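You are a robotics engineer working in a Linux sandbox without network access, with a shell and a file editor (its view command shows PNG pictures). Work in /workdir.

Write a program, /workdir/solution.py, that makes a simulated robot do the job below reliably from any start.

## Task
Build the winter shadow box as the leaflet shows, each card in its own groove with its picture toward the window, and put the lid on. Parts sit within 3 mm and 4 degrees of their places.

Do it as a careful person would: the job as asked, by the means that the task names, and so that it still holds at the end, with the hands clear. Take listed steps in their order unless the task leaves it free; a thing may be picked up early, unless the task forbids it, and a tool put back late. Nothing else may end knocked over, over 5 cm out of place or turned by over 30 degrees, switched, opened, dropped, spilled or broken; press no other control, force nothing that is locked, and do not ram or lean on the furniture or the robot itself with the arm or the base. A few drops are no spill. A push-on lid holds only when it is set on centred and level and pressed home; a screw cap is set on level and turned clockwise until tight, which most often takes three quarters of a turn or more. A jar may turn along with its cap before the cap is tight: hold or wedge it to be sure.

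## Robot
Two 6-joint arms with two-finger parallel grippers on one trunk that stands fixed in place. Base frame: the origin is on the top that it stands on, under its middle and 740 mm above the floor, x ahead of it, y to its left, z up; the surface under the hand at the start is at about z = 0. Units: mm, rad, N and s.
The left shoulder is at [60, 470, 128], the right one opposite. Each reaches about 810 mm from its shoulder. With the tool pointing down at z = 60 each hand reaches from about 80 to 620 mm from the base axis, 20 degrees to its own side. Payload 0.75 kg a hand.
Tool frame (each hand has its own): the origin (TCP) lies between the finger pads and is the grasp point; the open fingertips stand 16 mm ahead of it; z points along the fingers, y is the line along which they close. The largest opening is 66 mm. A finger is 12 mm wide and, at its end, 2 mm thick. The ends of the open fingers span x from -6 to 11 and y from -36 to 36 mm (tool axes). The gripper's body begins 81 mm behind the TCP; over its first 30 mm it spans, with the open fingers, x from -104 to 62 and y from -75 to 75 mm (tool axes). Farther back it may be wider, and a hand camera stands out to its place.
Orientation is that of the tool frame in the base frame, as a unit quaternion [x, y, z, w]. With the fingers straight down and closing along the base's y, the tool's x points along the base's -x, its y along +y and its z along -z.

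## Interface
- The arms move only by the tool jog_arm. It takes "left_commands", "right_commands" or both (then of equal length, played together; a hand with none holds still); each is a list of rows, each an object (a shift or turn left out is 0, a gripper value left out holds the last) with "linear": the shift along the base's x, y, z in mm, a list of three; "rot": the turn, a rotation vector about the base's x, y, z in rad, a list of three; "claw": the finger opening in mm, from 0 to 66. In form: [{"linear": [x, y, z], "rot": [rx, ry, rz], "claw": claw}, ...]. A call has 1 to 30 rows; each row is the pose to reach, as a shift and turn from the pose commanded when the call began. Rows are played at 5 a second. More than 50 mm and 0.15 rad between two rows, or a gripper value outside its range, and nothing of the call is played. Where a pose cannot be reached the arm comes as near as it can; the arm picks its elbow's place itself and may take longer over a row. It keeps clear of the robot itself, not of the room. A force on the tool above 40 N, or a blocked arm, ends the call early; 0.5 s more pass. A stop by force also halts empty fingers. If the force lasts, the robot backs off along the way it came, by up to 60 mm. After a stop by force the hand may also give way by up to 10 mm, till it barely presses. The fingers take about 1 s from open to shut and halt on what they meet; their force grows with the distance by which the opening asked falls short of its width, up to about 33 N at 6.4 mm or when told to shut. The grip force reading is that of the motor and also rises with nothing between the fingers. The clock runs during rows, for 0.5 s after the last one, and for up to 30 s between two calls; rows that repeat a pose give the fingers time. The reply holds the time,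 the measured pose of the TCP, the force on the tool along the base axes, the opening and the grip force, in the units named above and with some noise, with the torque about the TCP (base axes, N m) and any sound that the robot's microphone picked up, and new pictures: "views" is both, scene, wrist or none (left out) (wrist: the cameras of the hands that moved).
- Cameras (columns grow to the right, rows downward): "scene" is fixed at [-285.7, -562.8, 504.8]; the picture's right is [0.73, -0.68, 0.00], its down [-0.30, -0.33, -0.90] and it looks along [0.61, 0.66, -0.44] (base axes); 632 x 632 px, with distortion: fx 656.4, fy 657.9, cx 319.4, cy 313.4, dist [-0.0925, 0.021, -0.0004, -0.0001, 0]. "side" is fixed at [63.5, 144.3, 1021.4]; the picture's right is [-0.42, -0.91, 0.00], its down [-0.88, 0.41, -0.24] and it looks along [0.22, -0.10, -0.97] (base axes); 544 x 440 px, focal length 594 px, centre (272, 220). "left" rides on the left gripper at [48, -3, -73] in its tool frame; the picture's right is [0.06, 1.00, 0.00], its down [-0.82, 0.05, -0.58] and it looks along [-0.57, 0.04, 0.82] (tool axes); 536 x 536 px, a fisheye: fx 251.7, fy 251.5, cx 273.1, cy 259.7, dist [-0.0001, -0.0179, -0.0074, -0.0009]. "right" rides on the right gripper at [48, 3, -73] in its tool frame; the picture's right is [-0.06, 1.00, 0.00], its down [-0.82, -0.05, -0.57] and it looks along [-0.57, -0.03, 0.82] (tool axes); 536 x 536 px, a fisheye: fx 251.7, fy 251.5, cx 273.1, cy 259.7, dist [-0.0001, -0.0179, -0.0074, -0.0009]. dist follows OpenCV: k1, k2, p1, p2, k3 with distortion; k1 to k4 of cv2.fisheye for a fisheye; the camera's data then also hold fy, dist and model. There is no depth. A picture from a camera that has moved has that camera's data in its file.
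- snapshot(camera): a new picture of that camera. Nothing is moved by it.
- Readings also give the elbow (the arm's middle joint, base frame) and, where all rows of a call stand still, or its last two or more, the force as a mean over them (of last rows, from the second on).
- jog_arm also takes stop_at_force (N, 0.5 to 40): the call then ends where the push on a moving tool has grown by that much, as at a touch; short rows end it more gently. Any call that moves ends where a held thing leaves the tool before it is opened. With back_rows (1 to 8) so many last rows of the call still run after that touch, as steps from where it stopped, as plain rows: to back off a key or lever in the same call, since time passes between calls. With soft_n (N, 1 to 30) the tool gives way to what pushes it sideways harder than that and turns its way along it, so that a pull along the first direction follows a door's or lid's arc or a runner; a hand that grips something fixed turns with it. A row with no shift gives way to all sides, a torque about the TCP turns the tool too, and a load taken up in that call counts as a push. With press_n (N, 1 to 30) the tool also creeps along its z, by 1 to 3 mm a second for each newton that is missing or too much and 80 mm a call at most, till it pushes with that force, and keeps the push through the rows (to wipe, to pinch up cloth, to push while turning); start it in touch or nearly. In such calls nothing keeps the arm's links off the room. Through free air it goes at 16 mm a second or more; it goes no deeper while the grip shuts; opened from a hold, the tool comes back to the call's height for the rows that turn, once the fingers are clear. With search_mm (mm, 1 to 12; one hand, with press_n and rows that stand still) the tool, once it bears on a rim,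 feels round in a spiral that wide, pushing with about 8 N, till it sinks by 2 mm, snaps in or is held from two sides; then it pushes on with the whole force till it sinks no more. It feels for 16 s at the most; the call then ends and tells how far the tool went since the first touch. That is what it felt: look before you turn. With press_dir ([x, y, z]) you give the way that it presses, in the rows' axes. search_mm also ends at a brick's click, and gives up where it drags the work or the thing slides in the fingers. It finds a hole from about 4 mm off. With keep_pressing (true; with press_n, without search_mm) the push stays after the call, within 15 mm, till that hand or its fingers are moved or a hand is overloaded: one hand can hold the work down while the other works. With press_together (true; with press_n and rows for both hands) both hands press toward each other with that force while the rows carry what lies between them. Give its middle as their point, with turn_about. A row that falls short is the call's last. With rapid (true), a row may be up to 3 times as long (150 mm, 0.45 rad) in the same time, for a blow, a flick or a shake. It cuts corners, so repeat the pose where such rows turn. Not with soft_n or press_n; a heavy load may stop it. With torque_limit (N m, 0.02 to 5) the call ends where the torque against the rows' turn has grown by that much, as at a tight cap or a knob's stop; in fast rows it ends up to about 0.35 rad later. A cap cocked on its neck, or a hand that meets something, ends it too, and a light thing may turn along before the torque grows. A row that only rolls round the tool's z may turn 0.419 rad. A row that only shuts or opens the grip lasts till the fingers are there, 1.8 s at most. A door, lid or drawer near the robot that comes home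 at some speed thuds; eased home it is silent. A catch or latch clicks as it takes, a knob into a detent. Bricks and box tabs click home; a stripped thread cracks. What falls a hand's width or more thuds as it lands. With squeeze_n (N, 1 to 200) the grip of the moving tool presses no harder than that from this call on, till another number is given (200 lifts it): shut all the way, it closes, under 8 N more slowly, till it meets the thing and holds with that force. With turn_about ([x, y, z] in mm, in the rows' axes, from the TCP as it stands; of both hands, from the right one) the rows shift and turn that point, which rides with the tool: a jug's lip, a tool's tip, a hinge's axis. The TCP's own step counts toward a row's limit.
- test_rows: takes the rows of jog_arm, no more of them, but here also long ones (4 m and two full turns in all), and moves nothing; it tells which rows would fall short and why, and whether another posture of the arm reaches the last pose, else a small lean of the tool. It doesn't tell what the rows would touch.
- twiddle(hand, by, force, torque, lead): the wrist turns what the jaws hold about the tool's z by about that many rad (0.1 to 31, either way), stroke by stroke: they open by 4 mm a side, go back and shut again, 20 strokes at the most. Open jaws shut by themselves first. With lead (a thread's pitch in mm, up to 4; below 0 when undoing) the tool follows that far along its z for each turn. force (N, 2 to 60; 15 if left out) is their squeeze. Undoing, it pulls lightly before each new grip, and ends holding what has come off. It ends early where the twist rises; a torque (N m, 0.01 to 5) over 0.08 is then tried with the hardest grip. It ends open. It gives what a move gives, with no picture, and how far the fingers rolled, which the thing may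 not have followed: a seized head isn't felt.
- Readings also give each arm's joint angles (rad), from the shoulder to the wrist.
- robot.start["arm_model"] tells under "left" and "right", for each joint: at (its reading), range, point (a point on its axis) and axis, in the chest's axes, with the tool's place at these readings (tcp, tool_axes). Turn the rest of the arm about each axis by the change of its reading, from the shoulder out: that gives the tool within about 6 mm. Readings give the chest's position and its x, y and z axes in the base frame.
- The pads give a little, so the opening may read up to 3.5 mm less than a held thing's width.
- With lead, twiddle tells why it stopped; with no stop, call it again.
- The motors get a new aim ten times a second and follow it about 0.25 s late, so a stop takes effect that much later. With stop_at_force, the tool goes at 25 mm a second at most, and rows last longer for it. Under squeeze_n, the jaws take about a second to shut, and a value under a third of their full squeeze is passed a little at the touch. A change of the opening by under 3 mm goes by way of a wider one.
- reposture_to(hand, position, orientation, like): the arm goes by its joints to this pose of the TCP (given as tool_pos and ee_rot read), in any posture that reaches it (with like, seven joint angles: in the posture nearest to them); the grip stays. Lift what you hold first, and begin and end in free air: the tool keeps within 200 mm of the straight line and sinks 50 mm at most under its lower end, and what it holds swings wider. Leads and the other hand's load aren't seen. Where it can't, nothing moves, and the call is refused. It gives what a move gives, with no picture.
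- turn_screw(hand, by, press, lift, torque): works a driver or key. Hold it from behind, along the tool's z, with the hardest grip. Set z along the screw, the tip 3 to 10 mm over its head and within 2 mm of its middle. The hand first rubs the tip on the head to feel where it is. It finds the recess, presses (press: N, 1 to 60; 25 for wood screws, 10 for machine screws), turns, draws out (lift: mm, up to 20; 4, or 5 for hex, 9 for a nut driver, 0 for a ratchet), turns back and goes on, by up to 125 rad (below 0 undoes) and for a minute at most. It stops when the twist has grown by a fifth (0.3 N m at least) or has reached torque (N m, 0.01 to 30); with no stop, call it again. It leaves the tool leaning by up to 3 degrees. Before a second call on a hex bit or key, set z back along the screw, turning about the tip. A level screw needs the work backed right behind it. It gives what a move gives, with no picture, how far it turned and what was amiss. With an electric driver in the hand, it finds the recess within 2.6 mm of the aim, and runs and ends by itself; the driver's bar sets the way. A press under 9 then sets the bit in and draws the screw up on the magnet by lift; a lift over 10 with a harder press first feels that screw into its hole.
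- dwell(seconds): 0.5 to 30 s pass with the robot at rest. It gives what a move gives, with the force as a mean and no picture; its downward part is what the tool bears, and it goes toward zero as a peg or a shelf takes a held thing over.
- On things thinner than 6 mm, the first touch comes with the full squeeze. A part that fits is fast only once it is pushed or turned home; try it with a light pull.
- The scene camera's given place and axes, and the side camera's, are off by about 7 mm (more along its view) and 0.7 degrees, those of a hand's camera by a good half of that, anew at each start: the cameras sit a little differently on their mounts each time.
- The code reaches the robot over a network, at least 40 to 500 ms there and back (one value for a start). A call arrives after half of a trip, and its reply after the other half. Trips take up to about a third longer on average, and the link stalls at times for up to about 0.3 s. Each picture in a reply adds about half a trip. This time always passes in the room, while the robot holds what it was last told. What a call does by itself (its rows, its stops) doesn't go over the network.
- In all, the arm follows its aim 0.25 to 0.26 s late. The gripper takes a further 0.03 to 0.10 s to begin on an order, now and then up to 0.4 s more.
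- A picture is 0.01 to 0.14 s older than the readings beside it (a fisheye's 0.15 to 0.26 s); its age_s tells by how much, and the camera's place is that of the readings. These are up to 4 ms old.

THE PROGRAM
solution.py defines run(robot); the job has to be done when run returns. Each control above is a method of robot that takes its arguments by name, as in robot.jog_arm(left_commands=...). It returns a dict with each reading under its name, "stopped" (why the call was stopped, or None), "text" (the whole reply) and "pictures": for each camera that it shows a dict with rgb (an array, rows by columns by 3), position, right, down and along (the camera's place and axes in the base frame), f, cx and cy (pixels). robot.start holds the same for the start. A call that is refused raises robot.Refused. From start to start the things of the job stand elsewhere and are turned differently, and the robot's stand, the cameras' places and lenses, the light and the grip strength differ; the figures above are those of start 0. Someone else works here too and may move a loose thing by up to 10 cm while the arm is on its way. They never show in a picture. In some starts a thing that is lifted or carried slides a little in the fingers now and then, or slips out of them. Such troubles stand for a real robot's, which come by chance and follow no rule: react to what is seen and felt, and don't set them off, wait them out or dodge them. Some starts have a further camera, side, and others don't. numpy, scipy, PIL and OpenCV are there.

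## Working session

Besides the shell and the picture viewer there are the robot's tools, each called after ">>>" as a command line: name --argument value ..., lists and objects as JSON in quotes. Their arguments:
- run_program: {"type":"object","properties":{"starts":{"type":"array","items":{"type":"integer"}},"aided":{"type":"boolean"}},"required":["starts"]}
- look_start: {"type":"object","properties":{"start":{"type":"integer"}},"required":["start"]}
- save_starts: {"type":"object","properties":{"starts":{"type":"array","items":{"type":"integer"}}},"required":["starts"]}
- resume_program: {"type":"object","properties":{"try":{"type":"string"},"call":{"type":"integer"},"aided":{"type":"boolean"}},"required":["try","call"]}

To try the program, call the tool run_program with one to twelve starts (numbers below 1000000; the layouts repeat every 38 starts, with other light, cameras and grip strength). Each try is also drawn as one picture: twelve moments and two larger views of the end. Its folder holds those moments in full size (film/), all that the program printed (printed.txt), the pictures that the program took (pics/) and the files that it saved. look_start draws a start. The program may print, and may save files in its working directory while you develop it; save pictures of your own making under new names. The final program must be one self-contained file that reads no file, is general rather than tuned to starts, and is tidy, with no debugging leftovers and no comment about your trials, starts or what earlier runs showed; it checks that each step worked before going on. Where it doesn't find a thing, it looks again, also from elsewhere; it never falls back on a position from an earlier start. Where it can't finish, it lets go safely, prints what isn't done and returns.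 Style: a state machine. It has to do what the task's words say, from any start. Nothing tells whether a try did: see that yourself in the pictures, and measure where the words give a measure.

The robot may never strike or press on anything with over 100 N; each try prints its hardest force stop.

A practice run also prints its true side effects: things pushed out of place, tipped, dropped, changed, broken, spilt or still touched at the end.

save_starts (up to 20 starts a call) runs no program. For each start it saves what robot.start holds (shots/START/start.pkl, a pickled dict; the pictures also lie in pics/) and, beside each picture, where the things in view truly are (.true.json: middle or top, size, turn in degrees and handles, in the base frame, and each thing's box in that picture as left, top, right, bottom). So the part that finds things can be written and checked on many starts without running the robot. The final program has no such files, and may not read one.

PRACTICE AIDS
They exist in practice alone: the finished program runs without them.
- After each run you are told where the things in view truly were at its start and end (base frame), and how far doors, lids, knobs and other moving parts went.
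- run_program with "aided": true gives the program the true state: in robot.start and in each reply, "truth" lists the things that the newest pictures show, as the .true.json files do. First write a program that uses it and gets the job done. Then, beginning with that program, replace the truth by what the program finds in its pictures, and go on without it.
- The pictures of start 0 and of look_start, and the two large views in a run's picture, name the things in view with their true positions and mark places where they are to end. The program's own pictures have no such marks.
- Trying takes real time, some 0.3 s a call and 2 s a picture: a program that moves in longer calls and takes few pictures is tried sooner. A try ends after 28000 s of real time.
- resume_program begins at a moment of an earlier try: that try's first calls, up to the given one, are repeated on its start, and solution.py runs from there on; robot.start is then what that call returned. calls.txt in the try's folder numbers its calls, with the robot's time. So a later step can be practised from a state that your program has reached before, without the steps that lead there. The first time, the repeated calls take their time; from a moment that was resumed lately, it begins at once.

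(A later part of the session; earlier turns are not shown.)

```bash
cd /workdir && cat src/c_shapes.py src/d_chain.py src/e_belief.py
```

```text
# ------------------------------------------------------------------ the things of the job
# Case, racks and cards: x along the cards, -y the way the pictures and the window face, z up.

CARD_HALF, CARD_HEIGHT = 65.0, 105.0
CARD_BOX = ((-CARD_HALF, -1, 0), (CARD_HALF, 1, CARD_HEIGHT))
RIM, FLOOR, RIB_TOP = 134.0, 22.5, 127.2
WALL_IN, WALL_OUT = (65.5, 44.0), (71.5, 50.0)
GROOVES = 38.5 - 11.0 * np.arange(8)
RACK, SLOTS, SLOT_FLOOR, PIVOT = (73.0, 76.0, 20.0), (-60.0, -20.0, 20.0, 60.0), 8.0, 14.0
LID, KNOB, PLUG = (74.0, 53.0, 12.3), (12.8, 34.0), 6.0
LID_BOX = ((-LID[0], -LID[1], 0), LID)
FINGER = np.array([(-27.8, 7.28, -55), (-2.1, 0.04, 16), (7.44, 0.04, 16), (7.44, 2.37, 16), (13.15, 14.26, -12)])


def ring(half_x, half_y, z, tag, bright=0):
    """Edges of a level rectangle; bright is 1 where the outside is brighter, -1 the inside."""
    edges = []
    for s in (-1, 1):
        edges.append(Edge((s * half_x, -half_y, z), (s * half_x, half_y, z), bright * s * X if bright else None, tag))
        edges.append(Edge((-half_x, s * half_y, z), (half_x, s * half_y, z), bright * s * Y if bright else None, tag))
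    return edges


def case_shape(filled=0):
    """The case with cards in its first so many grooves."""
    (xi, yi), (xo, yo) = WALL_IN, WALL_OUT
    edges = ring(xo + 0.1, yo + 0.1, RIM, "rim") + ring(xi - 0.1, yi - 0.1, RIM, "rim", 1)
    edges += ring(74, 53, 0, "foot")
    edges += [Edge((-60, -yi, 125), (60, -yi, 125), None, "window"), Edge((-60, -yo, 125), (60, -yo, 125), None, "window"),
              Edge((-60, -53, 21), (60, -53, 21), None, "window")]
    boxes = [((-xo, yi, 0), (xo, yo, RIM)), ((-xo, -yo, 125), (xo, -yi, RIM)), ((-74, -53, 0), (74, 53, 21))]
    for s in (-1, 1):
        boxes.append(((min(s * xi, s * xo), -yo, 0), (max(s * xi, s * xo), yo, RIM)))
        edges += [Edge((s * xo, t * yo, 26), (s * xo, t * yo, 130), None, "corner") for t in (-1, 1)]
        for y in GROOVES[filled:]:
            edges += [Edge((s * 60.5, y + t * 1.5, 40), (s * 60.5, y + t * 1.5, 121), t * Y, "rib") for t in (-1, 1)]
    if filled:
        boxes.append(((-xi, GROOVES[filled - 1] - 1, FLOOR), (xi, yi, FLOOR + CARD_HEIGHT)))
    return Shape(edges, boxes)


def rack_shape(stocked):
    """A rack with cards in the slots that are stocked; the lean of each card is a deformation."""
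    (xr, yr, top), edges = RACK, []
    boxes = [((-xr, -yr, 0), (xr, yr, top))]
    for k, y in enumerate(SLOTS):
        def lean(points, k=k):
            shifts = np.zeros((len(points), len(SLOTS), 3))
            shifts[:, k, 1] = (points[:, 2] - PIVOT) / (SLOT_FLOOR + CARD_HEIGHT - PIVOT)
            return shifts

        high = SLOT_FLOOR + CARD_HEIGHT
        for s in (-1, 1):
            if stocked[k]:
                facing = Y if s < 0 else None
                edges.append(Edge((-CARD_HALF, y + s, high), (CARD_HALF, y + s, high), None, f"top{k}", lean, facing))
                edges += [Edge((t * CARD_HALF, y + s, top + 3), (t * CARD_HALF, y + s, high), None, "side", lean,
                               None if s > 0 else unit(Y - 0.2 * t * X)) for t in (-1, 1)]
            else:
                edges.append(Edge((-CARD_HALF, y + 1.3 * s, top), (CARD_HALF, y + 1.3 * s, top), s * Y, f"slot{k}"))
        if stocked[k]:
            boxes.append(((-CARD_HALF, y - 1, SLOT_FLOOR), (CARD_HALF, y + 1, high)))
    edges += ring(xr, yr, top, "block") + ring(xr, yr, 0, "foot")
    return Shape(edges, boxes, [3.0] * len(SLOTS))


def card_shape():
    x, top = CARD_HALF, CARD_HEIGHT
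    edges = []
    for s in (-1, 1):
        edges += [Edge((-x, s, z), (x, s, z), None, "long") for z in (0, top)]
        edges += [Edge((t * x, s, 0), (t * x, s, top), None, "short") for t in (-1, 1)]
    return Shape(edges, [CARD_BOX])


def lid_shape():
    """The knob's top and the plate's outline: of each side the upper or the lower edge, whichever lies outermost."""
    (xl, yl, top), (radius, high) = LID, KNOB
    rim = [(radius * np.cos(a), radius * np.sin(a), high) for a in np.linspace(0, 2 * np.pi, 25)]
    edges = [Edge(a, b, None, "knob") for a, b in zip(rim, rim[1:])]
    for z, tag, way in ((top, "plate", -1), (PLUG, "under", 1)):
        edges += [edge._replace(bright=None, facing=way * edge.bright) for edge in ring(xl, yl, z, tag, 1)]
    boxes = [((-xl, -yl, PLUG), LID), ((-0.8 * radius, -0.8 * radius, top), (0.8 * radius, 0.8 * radius, high))]
    return Shape(edges, boxes, spacing=2.5)


def finger_corners(width, side):
    """Tool frame: a finger's root, the two ends of its tip, and a point on its back."""
    return FINGER * [1, side, 1] + [0, side * width / 2, 0]


def finger_shape(width):
    edges = []
    for side in (-1, 1):
        root, tip, nose, nail, back = finger_corners(width, side)
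        edges += [Edge(root, tip, -side * Y, "inner"), Edge(tip, nose, -side * Y, "tip"), Edge(nail, back, side * Y, "back")]
    return Shape(edges, spacing=1.2)


def gripper_outlines(width):
    """Polygons in the tool frame that cover the gripper as its camera sees it."""
    outlines = [np.array([(-50, -300, -70), (-50, 300, -70), (-50, 300, -100), (-50, -300, -100)], float)]
    for side in (-1, 1):
        rest = np.array([(12, 29, -22), (16, 24, -28), (16, 300, -28), (-19, 300, -75), (-19, 1, -75)])
        outlines.append(np.vstack([finger_corners(width, side), rest * [1, side, 1] + [0, side * width / 2, 0]]))
    return outlines



# ------------------------------------------------------------------ kinematics

JOINTS = [0, 1, 3, 4, 5, 6]
SHOULDER = np.eye(6)[1]
WRIST = 200.0


class Chain:
    """The joints of one arm, from the model that the robot gives."""

    def __init__(self, model, chest):
        self.zero = np.array(model["at"])[JOINTS]
        self.points = apply(chest, np.array(model["point"])[JOINTS])
        self.axes = unit(np.array(model["axis"])[JOINTS] @ chest[:3, :3].T)
        self.limits = np.array(model["range"])[JOINTS]
        self.tool = chest @ pose(model["tcp"], nearest_rotation(np.array(model["tool_axes"]).T))
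        self.shoulder = self.points[1]
        self.wrist = apply(self.tool, (0, 0, -WRIST))
        self.span = np.linalg.norm(np.diff([self.shoulder, self.points[2], self.wrist], axis=0), axis=1).sum()

    def links(self, q):
        frames = [np.eye(4)]
        for point, axis, angle in zip(self.points, self.axes, q - self.zero):
            step = turn(axis * angle)
            step[:3, 3] = point - step[:3, :3] @ point
            frames.append(frames[-1] @ step)
        return np.array(frames)

    def forward(self, q):
        return self.links(q)[6] @ self.tool

    def jacobian(self, q):
        """The tool's pose, and its shift and turn along the base axes per turn of each joint."""
        frames = self.links(q)
        T = frames[6] @ self.tool
        axes = np.einsum("nij,nj->ni", frames[:6, :3, :3], self.axes)
        points = np.einsum("nij,nj->ni", frames[:6, :3, :3], self.points) + frames[:6, :3, 3]
        return T, np.vstack([np.cross(axes, T[:3, 3] - points).T, axes.T])

    def inverse(self, goal, seed=None):
        """Joints that reach goal, near seed or else in the usual posture; None if there are none."""
        wrist = apply(goal, (0, 0, -WRIST)) - self.shoulder
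        if np.linalg.norm(wrist) > self.span - 2:
            return None
        q = self.usual(goal, wrist) if seed is None else np.array(seed, float)
        for _ in range(25):
            T, J = self.jacobian(q)
            step = np.linalg.solve(J, gap(T, goal))
            q += step / max(1, np.abs(step).max() / 0.4)
            if np.abs(step).max() < 1e-5:
                if seed is None:
                    q[[3, 5]] = (q[[3, 5]] + np.pi) % (2 * np.pi) - np.pi
                return q
        return None

    def usual(self, goal, wrist):
        home = self.wrist - self.shoulder
        q = self.zero.copy()
        q[0] += np.arctan2(home[0] * wrist[1] - home[1] * wrist[0], home[:2] @ wrist[:2]) * self.axes[0, 2]
        T = self.forward(q)
        q[5] += np.arctan2(goal[:3, 0] @ T[:3, 1], goal[:3, 0] @ T[:3, 0]) * (self.axes[5] @ self.tool[:3, 2])
        return q

    def burden(self, q):
        """The moment of the arm's weight about each joint; about 1 at the shoulder at middle reach."""
        frames = self.links(q)
        axes = np.einsum("nij,nj->ni", frames[:6, :3, :3], self.axes)
        knots = [self.shoulder, apply(frames[3], self.points[2]), apply(frames[3], self.wrist), (frames[6] @ self.tool)[:3, 3]]
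        moments = axes @ np.cross(np.diff(knots, axis=0), -Z).T / 300
        moments[2:, 0] = moments[3:, 1] = 0
        return moments @ (1, 0.62, 0.35)

    def bend(self, q):
        """How far the elbow is from stretched (rad); near that, small moves come out wrong."""
        return 2 * np.arccos(min(np.linalg.norm(apply(self.links(q)[3], self.wrist) - self.shoulder) / self.span, 1))

    def room(self, q):
        """How far the joints are from their ends, a stretched elbow and a straight wrist (rad)."""
        return min((q - self.limits[:, 0]).min(), (self.limits[:, 1] - q).min(), self.bend(q) - 0.15, q[4] - 0.2)


# ------------------------------------------------------------------ what is known about the room

class Thing:
    """A thing on the table. size is half its length, half its width and its height.

    floors are the heights at which it may stand.
    """

    def __init__(self, name, shape, size, outlines):
        self.name, self.shape, self.size, self.outlines = name, shape, size, outlines
        self.modes = np.zeros(len(shape.mode_spread))
        self.pose = self.last = None
        self.floors = (0,)

    def lost(self):
        """Marks the thing as one to be found again."""
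        self.last, self.pose = self.pose, None
        return Trouble(f"the {self.name} is not where it was")

    def levels(self):
        """Sets of level edges by which the thing can be picked out from above."""
        sets = [[e for e in self.shape.edges if e.tag.startswith(tag)] for tag in self.outlines]
        return [edges for edges in sets if len(edges) >= 4]


def variances(mm, degrees):
    return np.diag(np.r_[np.broadcast_to(mm, 3), np.broadcast_to(degrees, 3) * DEG] ** 2)


class Belief:
    """One Kalman filter over the things' poses and the errors in the arms' readings.

    An arm's error has three parts: offsets of its joints, a fixed error of its hand, and
    a sway that changes as it moves.
    """

    SWAY = variances(0.6, 0.18)
    ON_TABLE = variances((60, 60, 1.2), (0.6, 0.6, 25))
    FIT_FLOOR = variances(0.15, 0.06)

    def __init__(self):
        self.slots, self.errors = {}, {}
        self.covariance = np.zeros((0, 0))

    def enter(self, key, covariance):
        """Adds six unknowns, or forgets what was known about them."""
        if key not in self.slots:
            self.slots[key] = slice(len(self.covariance), len(self.covariance) + 6)
            self.covariance = np.pad(self.covariance, (0, 6))
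        slot = self.slots[key]
        self.covariance[slot], self.covariance[:, slot] = 0, 0
        self.covariance[slot, slot] = covariance

    def enter_arm(self, side):
        offsets = np.diag(np.array([0.025, 0.02, 0.025, 0.045, 0.045, 0.045]) ** 2)
        for part, covariance in (("joints", offsets), ("hand", variances(1.5, 0.4)), ("sway", self.SWAY)):
            self.enter((side, part), covariance)
            self.errors[side, part] = np.zeros(6)

    def remember(self):
        poses = {key: key.pose for key in self.slots if key not in self.errors}
        return self.covariance.copy(), {key: value.copy() for key, value in self.errors.items()}, poses

    def recall(self, memory, doubted):
        """Goes back to what was known before a wrong find."""
        covariance, self.errors, poses = memory
        self.covariance = np.pad(covariance, (0, len(self.covariance) - len(covariance)))
        for thing, T in poses.items():
            thing.pose = T
        doubted.pose = None

    def loosen(self, thing, mm, degrees):
        """Allows for the thing having slid on the table."""
        slot = self.slots[thing]
        self.covariance[slot, slot] += variances((mm, mm, 0.05 * mm), (0.1 * degrees, 0.1 * degrees, degrees))

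    def turn_round(self, thing):
        """Swaps the front and the back of a thing that looks nearly alike from both."""
        signs = np.ones(len(self.covariance))
        signs[self.slots[thing]] = (-1, -1, 1, -1, -1, 1)
        self.covariance *= np.outer(signs, signs)
        thing.pose, thing.modes = thing.pose @ turn(np.pi * Z), -thing.modes[::-1]

    def arm_moved(self, side, travel):
        kept, slot = np.exp(-travel / 0.6), self.slots[side, "sway"]
        self.errors[side, "sway"] *= kept
        self.covariance[slot] *= kept
        self.covariance[:, slot] *= kept
        self.covariance[slot, slot] += (1 - kept ** 2) * self.SWAY

    def offsets(self, side):
        """The joints' offsets, and the hand's pose on the model's tool."""
        return self.errors[side, "joints"], from_six(self.errors[side, "hand"] + self.errors[side, "sway"])

    def sensitivity(self, arm, T):
        """How a pose T, seen from the arm's camera, shifts and turns with each of the arm's errors."""
        H = np.zeros((6, len(self.covariance)))
        tool, J = arm.chain.jacobian(arm.q + self.errors[arm.side, "joints"])
        lever = -adjoint(inv(T) @ arm.tool())
        H[:, self.slots[arm.side, "joints"]] = lever @ np.kron(np.eye(2), tool[:3, :3].T) @ J
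        H[:, self.slots[arm.side, "hand"]] = H[:, self.slots[arm.side, "sway"]] = lever
        return H

    def expect(self, arm, thing):
        """The thing's pose in the arm's camera frame, its sensitivity and its covariance."""
        H = self.sensitivity(arm, thing.pose)
        H[:, self.slots[thing]] = np.eye(6)
        return inv(arm.camera()) @ thing.pose, H, H @ self.covariance @ H.T + self.FIT_FLOOR

    def surprise(self, arm, thing, fit):
        T, _, S = self.expect(arm, thing)
        miss = to_six(inv(T) @ fit.pose)
        return miss @ np.linalg.solve(np.eye(6) + fit.information @ S, fit.information @ miss)

    def place(self, arm, thing, fit):
        """Takes in a thing that was found anew."""
        seen = arm.camera() @ fit.pose
        floor = min(thing.floors, key=lambda floor: abs(floor - seen[2, 3]))
        thing.pose = standing(*seen[:2, 3], yaw_of(seen), floor - 0.5)
        self.enter(thing, self.ON_TABLE + (floor > 0) * variances(3, 2))
        self.learn(arm, thing, fit)

    def learn(self, arm, thing, fit):
        done = np.zeros(len(self.covariance))
        for _ in range(3):
            T, H, S = self.expect(arm, thing)
            gain = self.covariance @ H.T @ np.linalg.solve(np.eye(6) + fit.information @ S, fit.information)
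            step = gain @ (to_six(inv(T) @ fit.pose) + H @ done) - done
            done += step
            for key, slot in self.slots.items():
                if key in self.errors:
                    self.errors[key] += step[slot]
                elif key.pose is not None:
                    key.pose = key.pose @ from_six(step[slot])
        self.covariance -= gain @ H @ self.covariance
        self.covariance = (self.covariance + self.covariance.T) / 2
        thing.modes = fit.modes
```

```bash
cd /workdir && cat src/f_arm.py src/h_cards.py src/i_plan.py
```

```text
# ------------------------------------------------------------------ the arms

class Trouble(Exception):
    """A step did not work out."""


class Stopped(Trouble):
    """The robot ended a move early."""


class Stuck(Trouble):
    """Trying again would not help."""


class Arm:
    """Moves one hand to true poses. It leads each soft joint by its sag and its friction."""

    SAG = np.array([0, 22, 8.8, 29, 27, 0]) * 1e-3
    DRAG = np.array([2, 8, 5, 2.3, 2.8, 2.2]) * 1e-3
    JERK = 2e-3
    TEAMS = [[j for j in range(6) if n >> j & 1] for n in range(1, 64)]

    def __init__(self, robot, side, belief):
        self.robot, self.side, self.belief = robot, side, belief
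        start = robot.start
        chest = pose(start["chest position"], np.array(start["chest axes"], float).T)
        self.chain = Chain(start["arm_model"][side], chest)
        belief.enter_arm(side)
        self.q = np.array(start[side + "_joint angles"])[JOINTS]
        self.read(start)
        self.trim = np.zeros((2, 6))
        self.aim = self.q + self.lead(self.q, np.zeros(6, int))
        self.command = self.chain.forward(self.aim)
        self.mount = inv(self.read_pose) @ Picture(start["pictures"][side]).read_pose
        self.load, self.in_step = None, False

    def read(self, reply):
        self.read_pose = pose(reply[self.side + "_tool_pos"], Rotation.from_quat(reply[self.side + "_ee_rot"]).as_matrix())
        coarse = np.array(reply[self.side + "_joint angles"])[JOINTS]
        fine = self.chain.inverse(self.read_pose, coarse)
        q = coarse if fine is None else fine
        self.belief.arm_moved(self.side, np.linalg.norm(q - self.q))
        self.q, self.width, self.force = q, reply[self.side + "_width"], np.array(reply[self.side + "_force"])

    def wake(self):
        """Makes a small move to a given pose, after which the commanded pose is known."""
        for step in ((0, 0, 10), (0, 0, -10), (15, 0, -25), (0, 20, -25), (0, -20, -25)):
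            goal = pose(step) @ self.read_pose
            try:
                reply = self.robot.reposture_to(hand=self.side, position=goal[:3, 3].tolist(),
                                                orientation=Rotation.from_matrix(goal[:3, :3]).as_quat().tolist())
            except self.robot.Refused:
                print('  refused', self.side, step) #D
                continue
            self.read(reply)
            self.command = self.read_pose if reply["stopped"] else goal
            self.aim, self.in_step = self.chain.inverse(self.command, self.q), not reply["stopped"]
            return

    def tool(self, q=None):
        offsets, hand = self.belief.offsets(self.side)
        return self.chain.forward((self.q if q is None else q) + offsets) @ hand

    def camera(self):
        return self.tool() @ self.mount

    def solve(self, T, seed=None):
        """Joint readings at which the hand truly is at T, or None."""
        offsets, hand = self.belief.offsets(self.side)
        q = self.chain.inverse(T @ inv(hand), None if seed is None else seed + offsets)
        return None if q is None else q - offsets

    def room(self, T):
        q = self.solve(T)
        return -1.0 if q is None else self.chain.room(q)

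    def jog(self, rows, **options):
        try:
            reply = self.robot.jog_arm(**{self.side + "_commands": rows}, **options)
        except self.robot.Refused as refusal:
            raise Trouble(f"a move was refused: {refusal}") from None
        self.read(reply)
        return reply

    def snapshot(self):
        return Picture(self.jog([{"linear": [0, 0, 0]}], views="wrist")["pictures"][self.side])

    def picture(self):
        pic = self.snapshot()
        pic.leave_out([apply(inv(self.mount), corners) for corners in gripper_outlines(self.width)])
        return pic

    def play(self, aims, claw=None, **options):
        """Sends joint aims as rows; rows are put in between where two lie far apart."""
        poses, last = [], self.command
        for T in map(self.chain.forward, aims):
            step = gap(last, T)
            count = int(max(np.linalg.norm(step[:3]) / 45, np.linalg.norm(step[3:]) / 0.14)) + 1
            poses += [between(last, T, (k + 1) / count) for k in range(count)]
            last = T
        for first in range(0, len(poses), 30):
            part = poses[first:first + 30]
            rows = [{"linear": step[:3].tolist(), "rot": step[3:].tolist()} for step in (gap(self.command, T) for T in part)]
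            for row in rows if claw is not None else ():
                row["claw"] = float(claw)
            reply = self.jog(rows, **options)
            if reply["stopped"]:
                self.command, self.aim, self.in_step = self.read_pose, self.q.copy(), False
                raise Stopped(reply["stopped"])
            self.command = part[-1]
        self.aim = np.array(aims[-1])

    def lead(self, q, heading):
        """How far the aims must lie beyond the joints while these turn the given ways."""
        burden = self.chain.burden(q)
        drag = self.DRAG + 0.01 * SHOULDER * np.abs(burden)
        return heading * drag - self.SAG * burden + np.where(heading, self.trim[(heading + 1) // 2, range(6)], self.trim.mean(0))

    def follow(self, path, claw=None, learn=True, **options):
        """Takes the joints through the readings in path; a joint that need not turn keeps its aim."""
        start, turning_point, heading, aims = self.q.copy(), self.q.copy(), np.zeros(6, int), []
        for q in path:
            moving = np.abs(q - turning_point) > 0.0005
            heading[moving], turning_point[moving] = np.sign(q - turning_point)[moving], q[moving]
            aims.append(np.where(heading, q, start) + self.lead(q, heading))
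        self.play(aims + [aims[-1]], claw, **options)
        if learn:
            short, stuck = path[-1] - self.q, np.abs(self.q - start) < 0.0008
            change = np.where(stuck, 0.5 * short + 0.001 * heading, 0.35 * short) * np.abs(heading)
            self.trim[(heading + 1) // 2, range(6)] += change
            self.trim = np.clip(self.trim, -0.012, 0.012)

    def line(self, goals, pace=12.0):
        """Joint readings along straight lines through the goals, pace mm a row."""
        path, last = [self.q], self.tool()
        for goal in goals:
            step = gap(last, goal)
            count = int(max(np.linalg.norm(step[:3]), 300 * np.linalg.norm(step[3:])) / pace) + 1
            for k in range(count):
                q = self.solve(between(last, goal, (k + 1) / count), path[-1])
                if q is None or self.chain.room(q) < 0:
                    raise Trouble(f"the {self.side} arm cannot reach")
                path.append(q)
            last = goal
        return path[1:]

    def go(self, *goals, pace=12.0, **options):
        self.follow(self.line(goals, pace), **options)

    def levers(self, frame):
        """Shift and turn of a frame that rides on the tool, in its own axes, per turn of each joint."""
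        tool, J = self.chain.jacobian(self.q + self.belief.offsets(self.side)[0])
        return adjoint(inv(self.tool() @ frame) @ pose(tool[:3, 3])) @ J

    def miss(self, goal, frame):
        """What is left to go until a frame that rides on the tool is at goal: mm and degrees in its axes."""
        return to_six(inv(self.tool() @ frame) @ goal) / [1, 1, 1, DEG, DEG, DEG]

    def nudge(self, miss, frame, tolerance, **options):
        """Makes up for a small miss with as few joints as will do, since each joint moves in jerks."""
        J = self.levers(frame) / np.array([1, 1, 1, DEG, DEG, DEG])[:, None] / np.array(tolerance)[:, None]
        wanted, choices = miss / tolerance, []
        for team in self.TEAMS:
            step = np.zeros(6)
            step[team] = np.linalg.solve(J[:, team].T @ J[:, team] + 1e3 * np.eye(len(team)), J[:, team].T @ wanted)
            left = np.maximum(np.abs(wanted - J @ step) - 0.4, 0)
            choices.append((20 * left @ left + ((self.JERK * J[:, team]) ** 2).sum(), step))
        step = min(choices, key=lambda choice: choice[0])[1]
        count = int(np.abs(step).max() / 0.008) + 2
        self.follow(np.linspace(self.q, self.q + step, count + 1)[1:], **options)

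    def settle(self, goal, frame, tolerance, tries=12):
        """Corrects until a frame that rides on the tool is within tolerance of goal."""
        for n in range(tries + 1):
            miss = self.miss(goal, frame)
            if (np.abs(miss) <= np.multiply(tolerance, 1 + 0.1 * max(n - 6, 0))).all():
                return True
            if n < tries:
                self.nudge(miss, frame, tolerance)
        return False

    def grip(self, opening, **options):
        self.play([self.aim] * 3, opening, **options)


# ------------------------------------------------------------------ the cards

# The leaflet's cards from the back wall to the window, each with the tone of its frame against
# the rack's wood: log brightness, red over green and blue over green.
CARDS = {"foil": (0.14, 0.0, 0.05), "sky": (-0.56, -0.42, 0.66), "mountain": (-0.1, 0.07, 0.62),
         "forest": (-0.6, -0.6, -0.1), "village": (-0.41, 0.68, 0.14), "snowman": (0.2, -0.13, 0.21),
         "tree": (-0.58, 0.18, -0.07), "arch": (-0.11, 0.07, -0.41)}
PAD = np.array([2.7, 0, 12.0])


def tone_misfits(pic, rack, fit):
    """For each slot of a rack seen from the front, how far its card's tone is from each of the leaflet's cards."""
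    eye, run = inv(fit.pose)[:3, 3], np.linspace(-55, 55, 23)

    def tone(points, lean=0.0):
        points = np.array(points, float)
        uv = pic.project(apply(fit.pose, points[~hidden(points, eye, rack.shape.boxes)] + lean * Y))
        uv = uv[pic.inside(pic.free, uv)]
        if len(uv) < 6:
            raise Trouble("the cards do not show well enough")
        red, green, blue = np.median(pic.sample(pic.log, uv[None])[0], 0)
        return np.array([(red + green + blue) / 3, red - green, blue - green])

    wood = tone([(x, y, RACK[2]) for x in run for y in (-70, -40, 0, 40)])
    tones = [tone([(x, y - 1, SLOT_FLOOR + CARD_HEIGHT - 5) for x in run], 0.95 * lean) - wood
             for y, lean in zip(SLOTS, fit.modes)]
    return np.linalg.norm((np.array(tones)[:, None] - list(CARDS.values())) * [0.3, 1, 1], axis=2)


def far_corner(pic, card, end):
    """Follows a card's top edge, seen edge-on, away from the camera to where it ends.

    card is the expected pose in the camera's frame. Gives the least and the most pixels by which
    the end may lie beyond the expected corner, or None where the edge does not show.
    """
    def size(colour):
        return np.sqrt(0.35 * colour.mean(-1) ** 2 + 3 * colour.var(-1))

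    shifts = np.arange(-45, 30)
    near, far = apply(card, [(end * CARD_HALF, 0, CARD_HEIGHT), (-end * CARD_HALF, 0, CARD_HEIGHT)])
    line = np.linspace(near, far + 1.5 * (far - near), 201)
    run = np.r_[0, np.cumsum(np.linalg.norm(np.diff(pic.project(line), axis=0), axis=1))]
    points = np.column_stack([np.interp(run[80] + shifts, run, column) for column in line.T])
    pixel = np.linalg.norm(points, axis=1)[:, None] / pic.focal[0]
    uv = np.array([pic.project(points + side * (1 + 2.2 * pixel) * card[:3, 1]) for side in (0, -1, 1)])
    middle, left, right = pic.sample(pic.log, uv)
    behind, bleed = (left + right) / 2, 2 * ndtr(-1 / (1.15 * pixel))
    own = (middle - bleed * behind) / (1 - bleed)
    contrast = np.minimum(size(middle - behind), np.maximum(size(middle - left), size(middle - right)))
    colour, totals = np.median(own[:8], 0), [0.0]
    for k in range(len(shifts)):
        vote = np.clip((min(contrast[k], 0.16) - size(own[k] - colour) * (1 - bleed[k, 0])) / 0.05, -1, 1)
        colour += 0.15 * max(vote, 0) * (own[k] - colour)
        totals.append(totals[-1] + vote)
        if max(totals) > 8 and totals[-1] < max(totals) - 3:
            break
    ends = shifts[0] + np.nonzero(np.array(totals) > max(totals) - 1.5)[0]
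    return np.array([ends.min(), ends.max()]) if max(totals) > 8 else None


def stands(stocked, k):
    """Poses in a rack's frame in which a card from slot k may stand after a fall: in a slot, or leaning on a card."""
    for j in range(max(k - 1, 0), min(k + 2, len(SLOTS))):
        for shift in range(-48, 49, 16):
            if stocked[j]:
                for away in np.sign(k - j) * np.array([25, 38, 51]):
                    yield pose((shift, SLOTS[j] + away, RACK[2])) @ turn(np.arcsin(away / CARD_HEIGHT) * X)
            else:
                slope = (RACK[2] - SLOT_FLOOR) / (2 * CARD_HALF - abs(shift))
                yield dipped(pose((shift, SLOTS[j], SLOT_FLOOR)), -np.sign(shift), slope / DEG)


def fallen_card(sights, stocked, k):
    """The score and the pose, in its rack's frame, of a card that has fallen back.

    Each sight is a picture, the rack's pose in its camera's frame, and the boxes that may hide the card.
    """
    shape, none, found = card_shape(), np.zeros(0), []
    information = spread((6, 3, 2), (3, 1.5, 1.5))
    for pic, rack, blockers in sights[:2]:
        for T in stands(stocked, k):
            card = inv(rack) @ best_fit(pic, shape, rack @ T, none, information, blockers).pose
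            fits = [fit_shape(other, shape, seen @ card, none, (seen @ card, spread(1, 0.5)), blockers=boxes)
                    for other, seen, boxes in sights]
            met, shown = sum((part for fit in fits for part in fit.support.values()), np.zeros(2))
            found.append((met / (shown + 30), card))
    return max(found, key=lambda item: item[0], default=(0, np.eye(4)))


def in_grip(T, ideal):
    """A card's pose in the tool frame once the pads have turned and shifted it into their own plane."""
    return ideal @ from_six(to_six(inv(ideal) @ T) * [1, 0, 1, 0, 1, 0])


class Load:
    """What a hand holds: its pose in the tool frame, its shape, the box round it, and its play (tool axes).

    For a card, corner is where far_corner finds its end as long as it does not slip: None if that does not
    show, and infinite while the card's pose is too unsure to go on with.
    """

    KINDS = {"card": (card_shape(), CARD_BOX, ((4, 1.5, 4), (0.7, 3.5, 0.6))),
             "lid": (lid_shape(), LID_BOX, ((2, 0.5, 2), (1.2, 3, 1.2)))}

    def __init__(self, kind, T):
        self.shape, box, self.play = self.KINDS[kind]
        self.pose, self.boxes = T, np.array([box], float)
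        self.outline = grid(*(np.linspace(a, b, int((b - a) / 40) + 2) for a, b in zip(*box)))
        self.corner = 0.0


# ------------------------------------------------------------------ choosing grips

Grip = namedtuple("Grip", "end tilt offset depth")
Hold = namedtuple("Hold", "arm grip")
TOP_GRIPS = [Grip(end, tilt, offset, 14)
             for tilt, offset in ((0, 32), (10, 25), (15, 20), (20, 20), (-10, 50), (20, 45), (30, 45)) for end in (1, -1)]
SIDE_GRIPS = [Grip(end, tilt, 57, depth) for tilt, depth in ((75, 27), (65, 22), (55, 18)) for end in (1, -1)]
HOVER = 36
MEETINGS = grid((10, 25, 0), (20, 100, -60, 180), (280, 360, 200, 420), np.arange(0, 360, 20))


def grip_pose(grip):
    """The tool in the card's frame: its camera at one end of the card, its body tilted toward that end."""
    axes = hand_axes(np.pi if grip.end > 0 else 0, grip.tilt * DEG)
    return pose((grip.end * grip.offset, 0, CARD_HEIGHT - grip.depth)) @ axes @ pose((-PAD[0], 0, -16))


def grip_of(held):
    """The grip in which a card lies at a pose in the tool frame."""
    tool = inv(held)
    end, tip = int(np.sign(tool[0, 0])), apply(tool, (PAD[0], 0, 16))
    return Grip(end, np.arctan2(-end * tool[0, 2], -tool[2, 2]) / DEG, end * tip[0], CARD_HEIGHT - tip[2])


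def knob_pose(heading, tilt):
    """The tool in the lid's frame."""
    return pose((0, 0, KNOB[1] - 8)) @ hand_axes(heading, tilt * DEG) @ pose((-PAD[0], 0, -8))


def dipped(card, end, degrees):
    """A card's pose, turned in its plane about the lower corner at one end so that the other corner rises."""
    return card @ about((end * CARD_HALF, 0, 0), end * degrees * DEG * Y)


def canted(lid, corner, height, inward, part):
    """A lid's pose, raised, drawn in from a corner of the case, and tilted by part of the way down toward that corner."""
    tilt = part * DEG * np.array([-4.5 * corner[1], 3 * corner[0], 0])
    return lid @ pose((*(-inward * corner), height)) @ about((*(corner * WALL_IN), PLUG), tilt)


def backed(tool, distance):
    return tool @ pose((0, 0, -distance))


def fingers_clear(tool, boxes):
    """Whether the half open fingertips at this pose keep clear of the boxes."""
    tips = np.vstack([finger_corners(18, side)[1:4] for side in (-1, 1)])
    points = apply(tool, np.vstack([np.linspace(tips, tips * [1, 0, 1], 5).reshape(-1, 3)]))
    return distance_to_boxes(np.c_[points, np.full(len(points), 3.0)], boxes) > 0


def hands_apart(*holds):
    """The gap between two hands that hold the same card."""
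    hand = np.vstack([FINGER_BALLS, BODY_BALLS])
    return distance_apart(*(np.c_[apply(grip_pose(hold.grip), hand[:, :3]), hand[:, 3]] for hold in holds))


class Planner:
    """Finds grips with which the arms can do a step, for the things as they stand now."""

    def __init__(self, room):
        self.room, self.obstacles = room, room.obstacles()
        self.reached = {}

    def joints(self, arm, tool):
        key = arm.side, tool.tobytes()
        if key not in self.reached:
            self.reached[key] = arm.solve(tool)
        return self.reached[key]

    def balls(self, arm, tool):
        return arm_balls(arm, self.joints(arm, tool), 18)

    def can(self, arm, *tools, margin=0.08, bend=0.0):
        """Whether the arm's joints and its body have room with its hand at each of these poses."""
        for tool in tools:
            q = self.joints(arm, tool)
            if (q is None or arm.chain.room(q) < margin or arm.chain.bend(q) < bend
                    or distance_to_boxes(self.balls(arm, tool)[4:], self.obstacles) < 3):
                return False
        return True

    def aloft(self, hold, card, margin=0.08):
        """The tool's pose for a card held high; the card is dipped as far as the wrist needs."""
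        tools = (dipped(card, hold.grip.end, dip) @ grip_pose(hold.grip) for dip in (4, 15, 25))
        return next((tool for tool in tools if self.can(hold.arm, tool, margin=margin)), None)

    def can_pick(self, hold, slot):
        G = grip_pose(hold.grip)
        return (self.can(hold.arm, slot @ G, raised(slot, hold.grip.depth + HOVER) @ G)
                and self.aloft(hold, raised(slot, 140)) is not None)

    def can_seat(self, hold, seat, margin=0.08, bend=0.0):
        arm, grip = hold
        G = grip_pose(grip)
        return (-16 < grip.tilt < 36 and 4 < grip.depth < 24 and grip.offset < 58
                and self.can(arm, raised(seat, 4) @ G, dipped(raised(seat, 120), grip.end, 4) @ G, margin=margin, bend=bend)
                and self.aloft(hold, raised(seat, 130), margin) is not None)

    def meeting(self, giver, taker):
        """A pose in the air at which one hand can take a card from the other, or None."""
        Gg, Gt = grip_pose(giver.grip), grip_pose(taker.grip)
        if giver.arm is taker.arm or hands_apart(giver, taker) < 15:
            return None
        for margin in (0.3, 0.15):
            for dip, y, x, yaw in MEETINGS:
                card = dipped(standing(x, y, yaw * DEG, 168), taker.grip.end, dip)
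                if (self.can(giver.arm, card @ Gg, backed(card @ Gg, 40), margin=margin)
                        and self.can(taker.arm, card @ Gt, card @ pose(30 * Z) @ Gt, margin=margin)
                        and self.side_views(taker, card)
                        and distance_apart(self.balls(giver.arm, card @ Gg)[-4:], self.balls(taker.arm, card @ Gt)[-4:]) > 60):
                    return card
        return None

    def side_views(self, hold, card):
        """Poses near the grip from which the hand sees the face of a card in the air, the easiest first."""
        tools = (card @ pose((0, aside, 45)) @ grip_pose(hold.grip) for aside in (-90, 90))
        return sorted((tool for tool in tools if self.can(hold.arm, tool)), key=hold.arm.room, reverse=True)

    def holds(self, grips):
        return [Hold(arm, grip) for grip in grips for arm in self.room.arms.values()]

    def chains(self, first, last):
        """Series of holds that lead from one of first to one of last, the shortest first."""
        yield from ([hold] for hold in first if hold in last)
        pairs = sorted(([giver, taker] for taker in last for giver in first), key=lambda pair: -min(hands_apart(*pair), 30))
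        yield from (pair for pair in pairs if self.meeting(*pair) is not None)
        for taker in last:
            for middle in self.holds(SIDE_GRIPS):
                if self.meeting(middle, taker) is not None:
                    yield from ([giver, middle, taker] for giver in first if self.meeting(giver, middle) is not None)

    def chain(self, first, seat):
        """Holds by which a card gets to its seat: few of them, the last with a well bent elbow."""
        for bend, most in ((0.85, 1), (0.7, 1), (0.6, 2), (0, 3)):
            last = [hold for hold in self.holds(TOP_GRIPS) + first if self.can_seat(hold, seat, bend=bend)]
            if most > 1 or set(first) & set(last):
                holds = next(self.chains(first, list(dict.fromkeys(last))), None)
                if holds is not None and len(holds) <= most:
                    return holds
        raise Trouble("no grip takes the card to its groove")

    def lid_move(self, start, goals, arms):
        """An arm, a grip and one of the goals such that the lid can go from start to there; or None."""
        for bend, tilt in grid((0.8, 0.55), (0, 15, 30)):
            choices = []
            for arm in arms:
                for G in (knob_pose(heading, tilt) for heading in np.arange(8) * np.pi / 4):
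                    if self.can(arm, start @ G, raised(start, 150 - start[2, 3]) @ G, margin=0.15):
                        choices += [(min(arm.room(start @ G), arm.room(goal @ G)), arm, G, goal) for goal in goals
                                    if self.can(arm, raised(goal, 11) @ G, margin=0.15, bend=bend)
                                    and self.can(arm, goal @ G, raised(goal, 45) @ G, margin=0.15)]
            if choices:
                return max(choices, key=lambda choice: choice[0])[1:]
        return None
```

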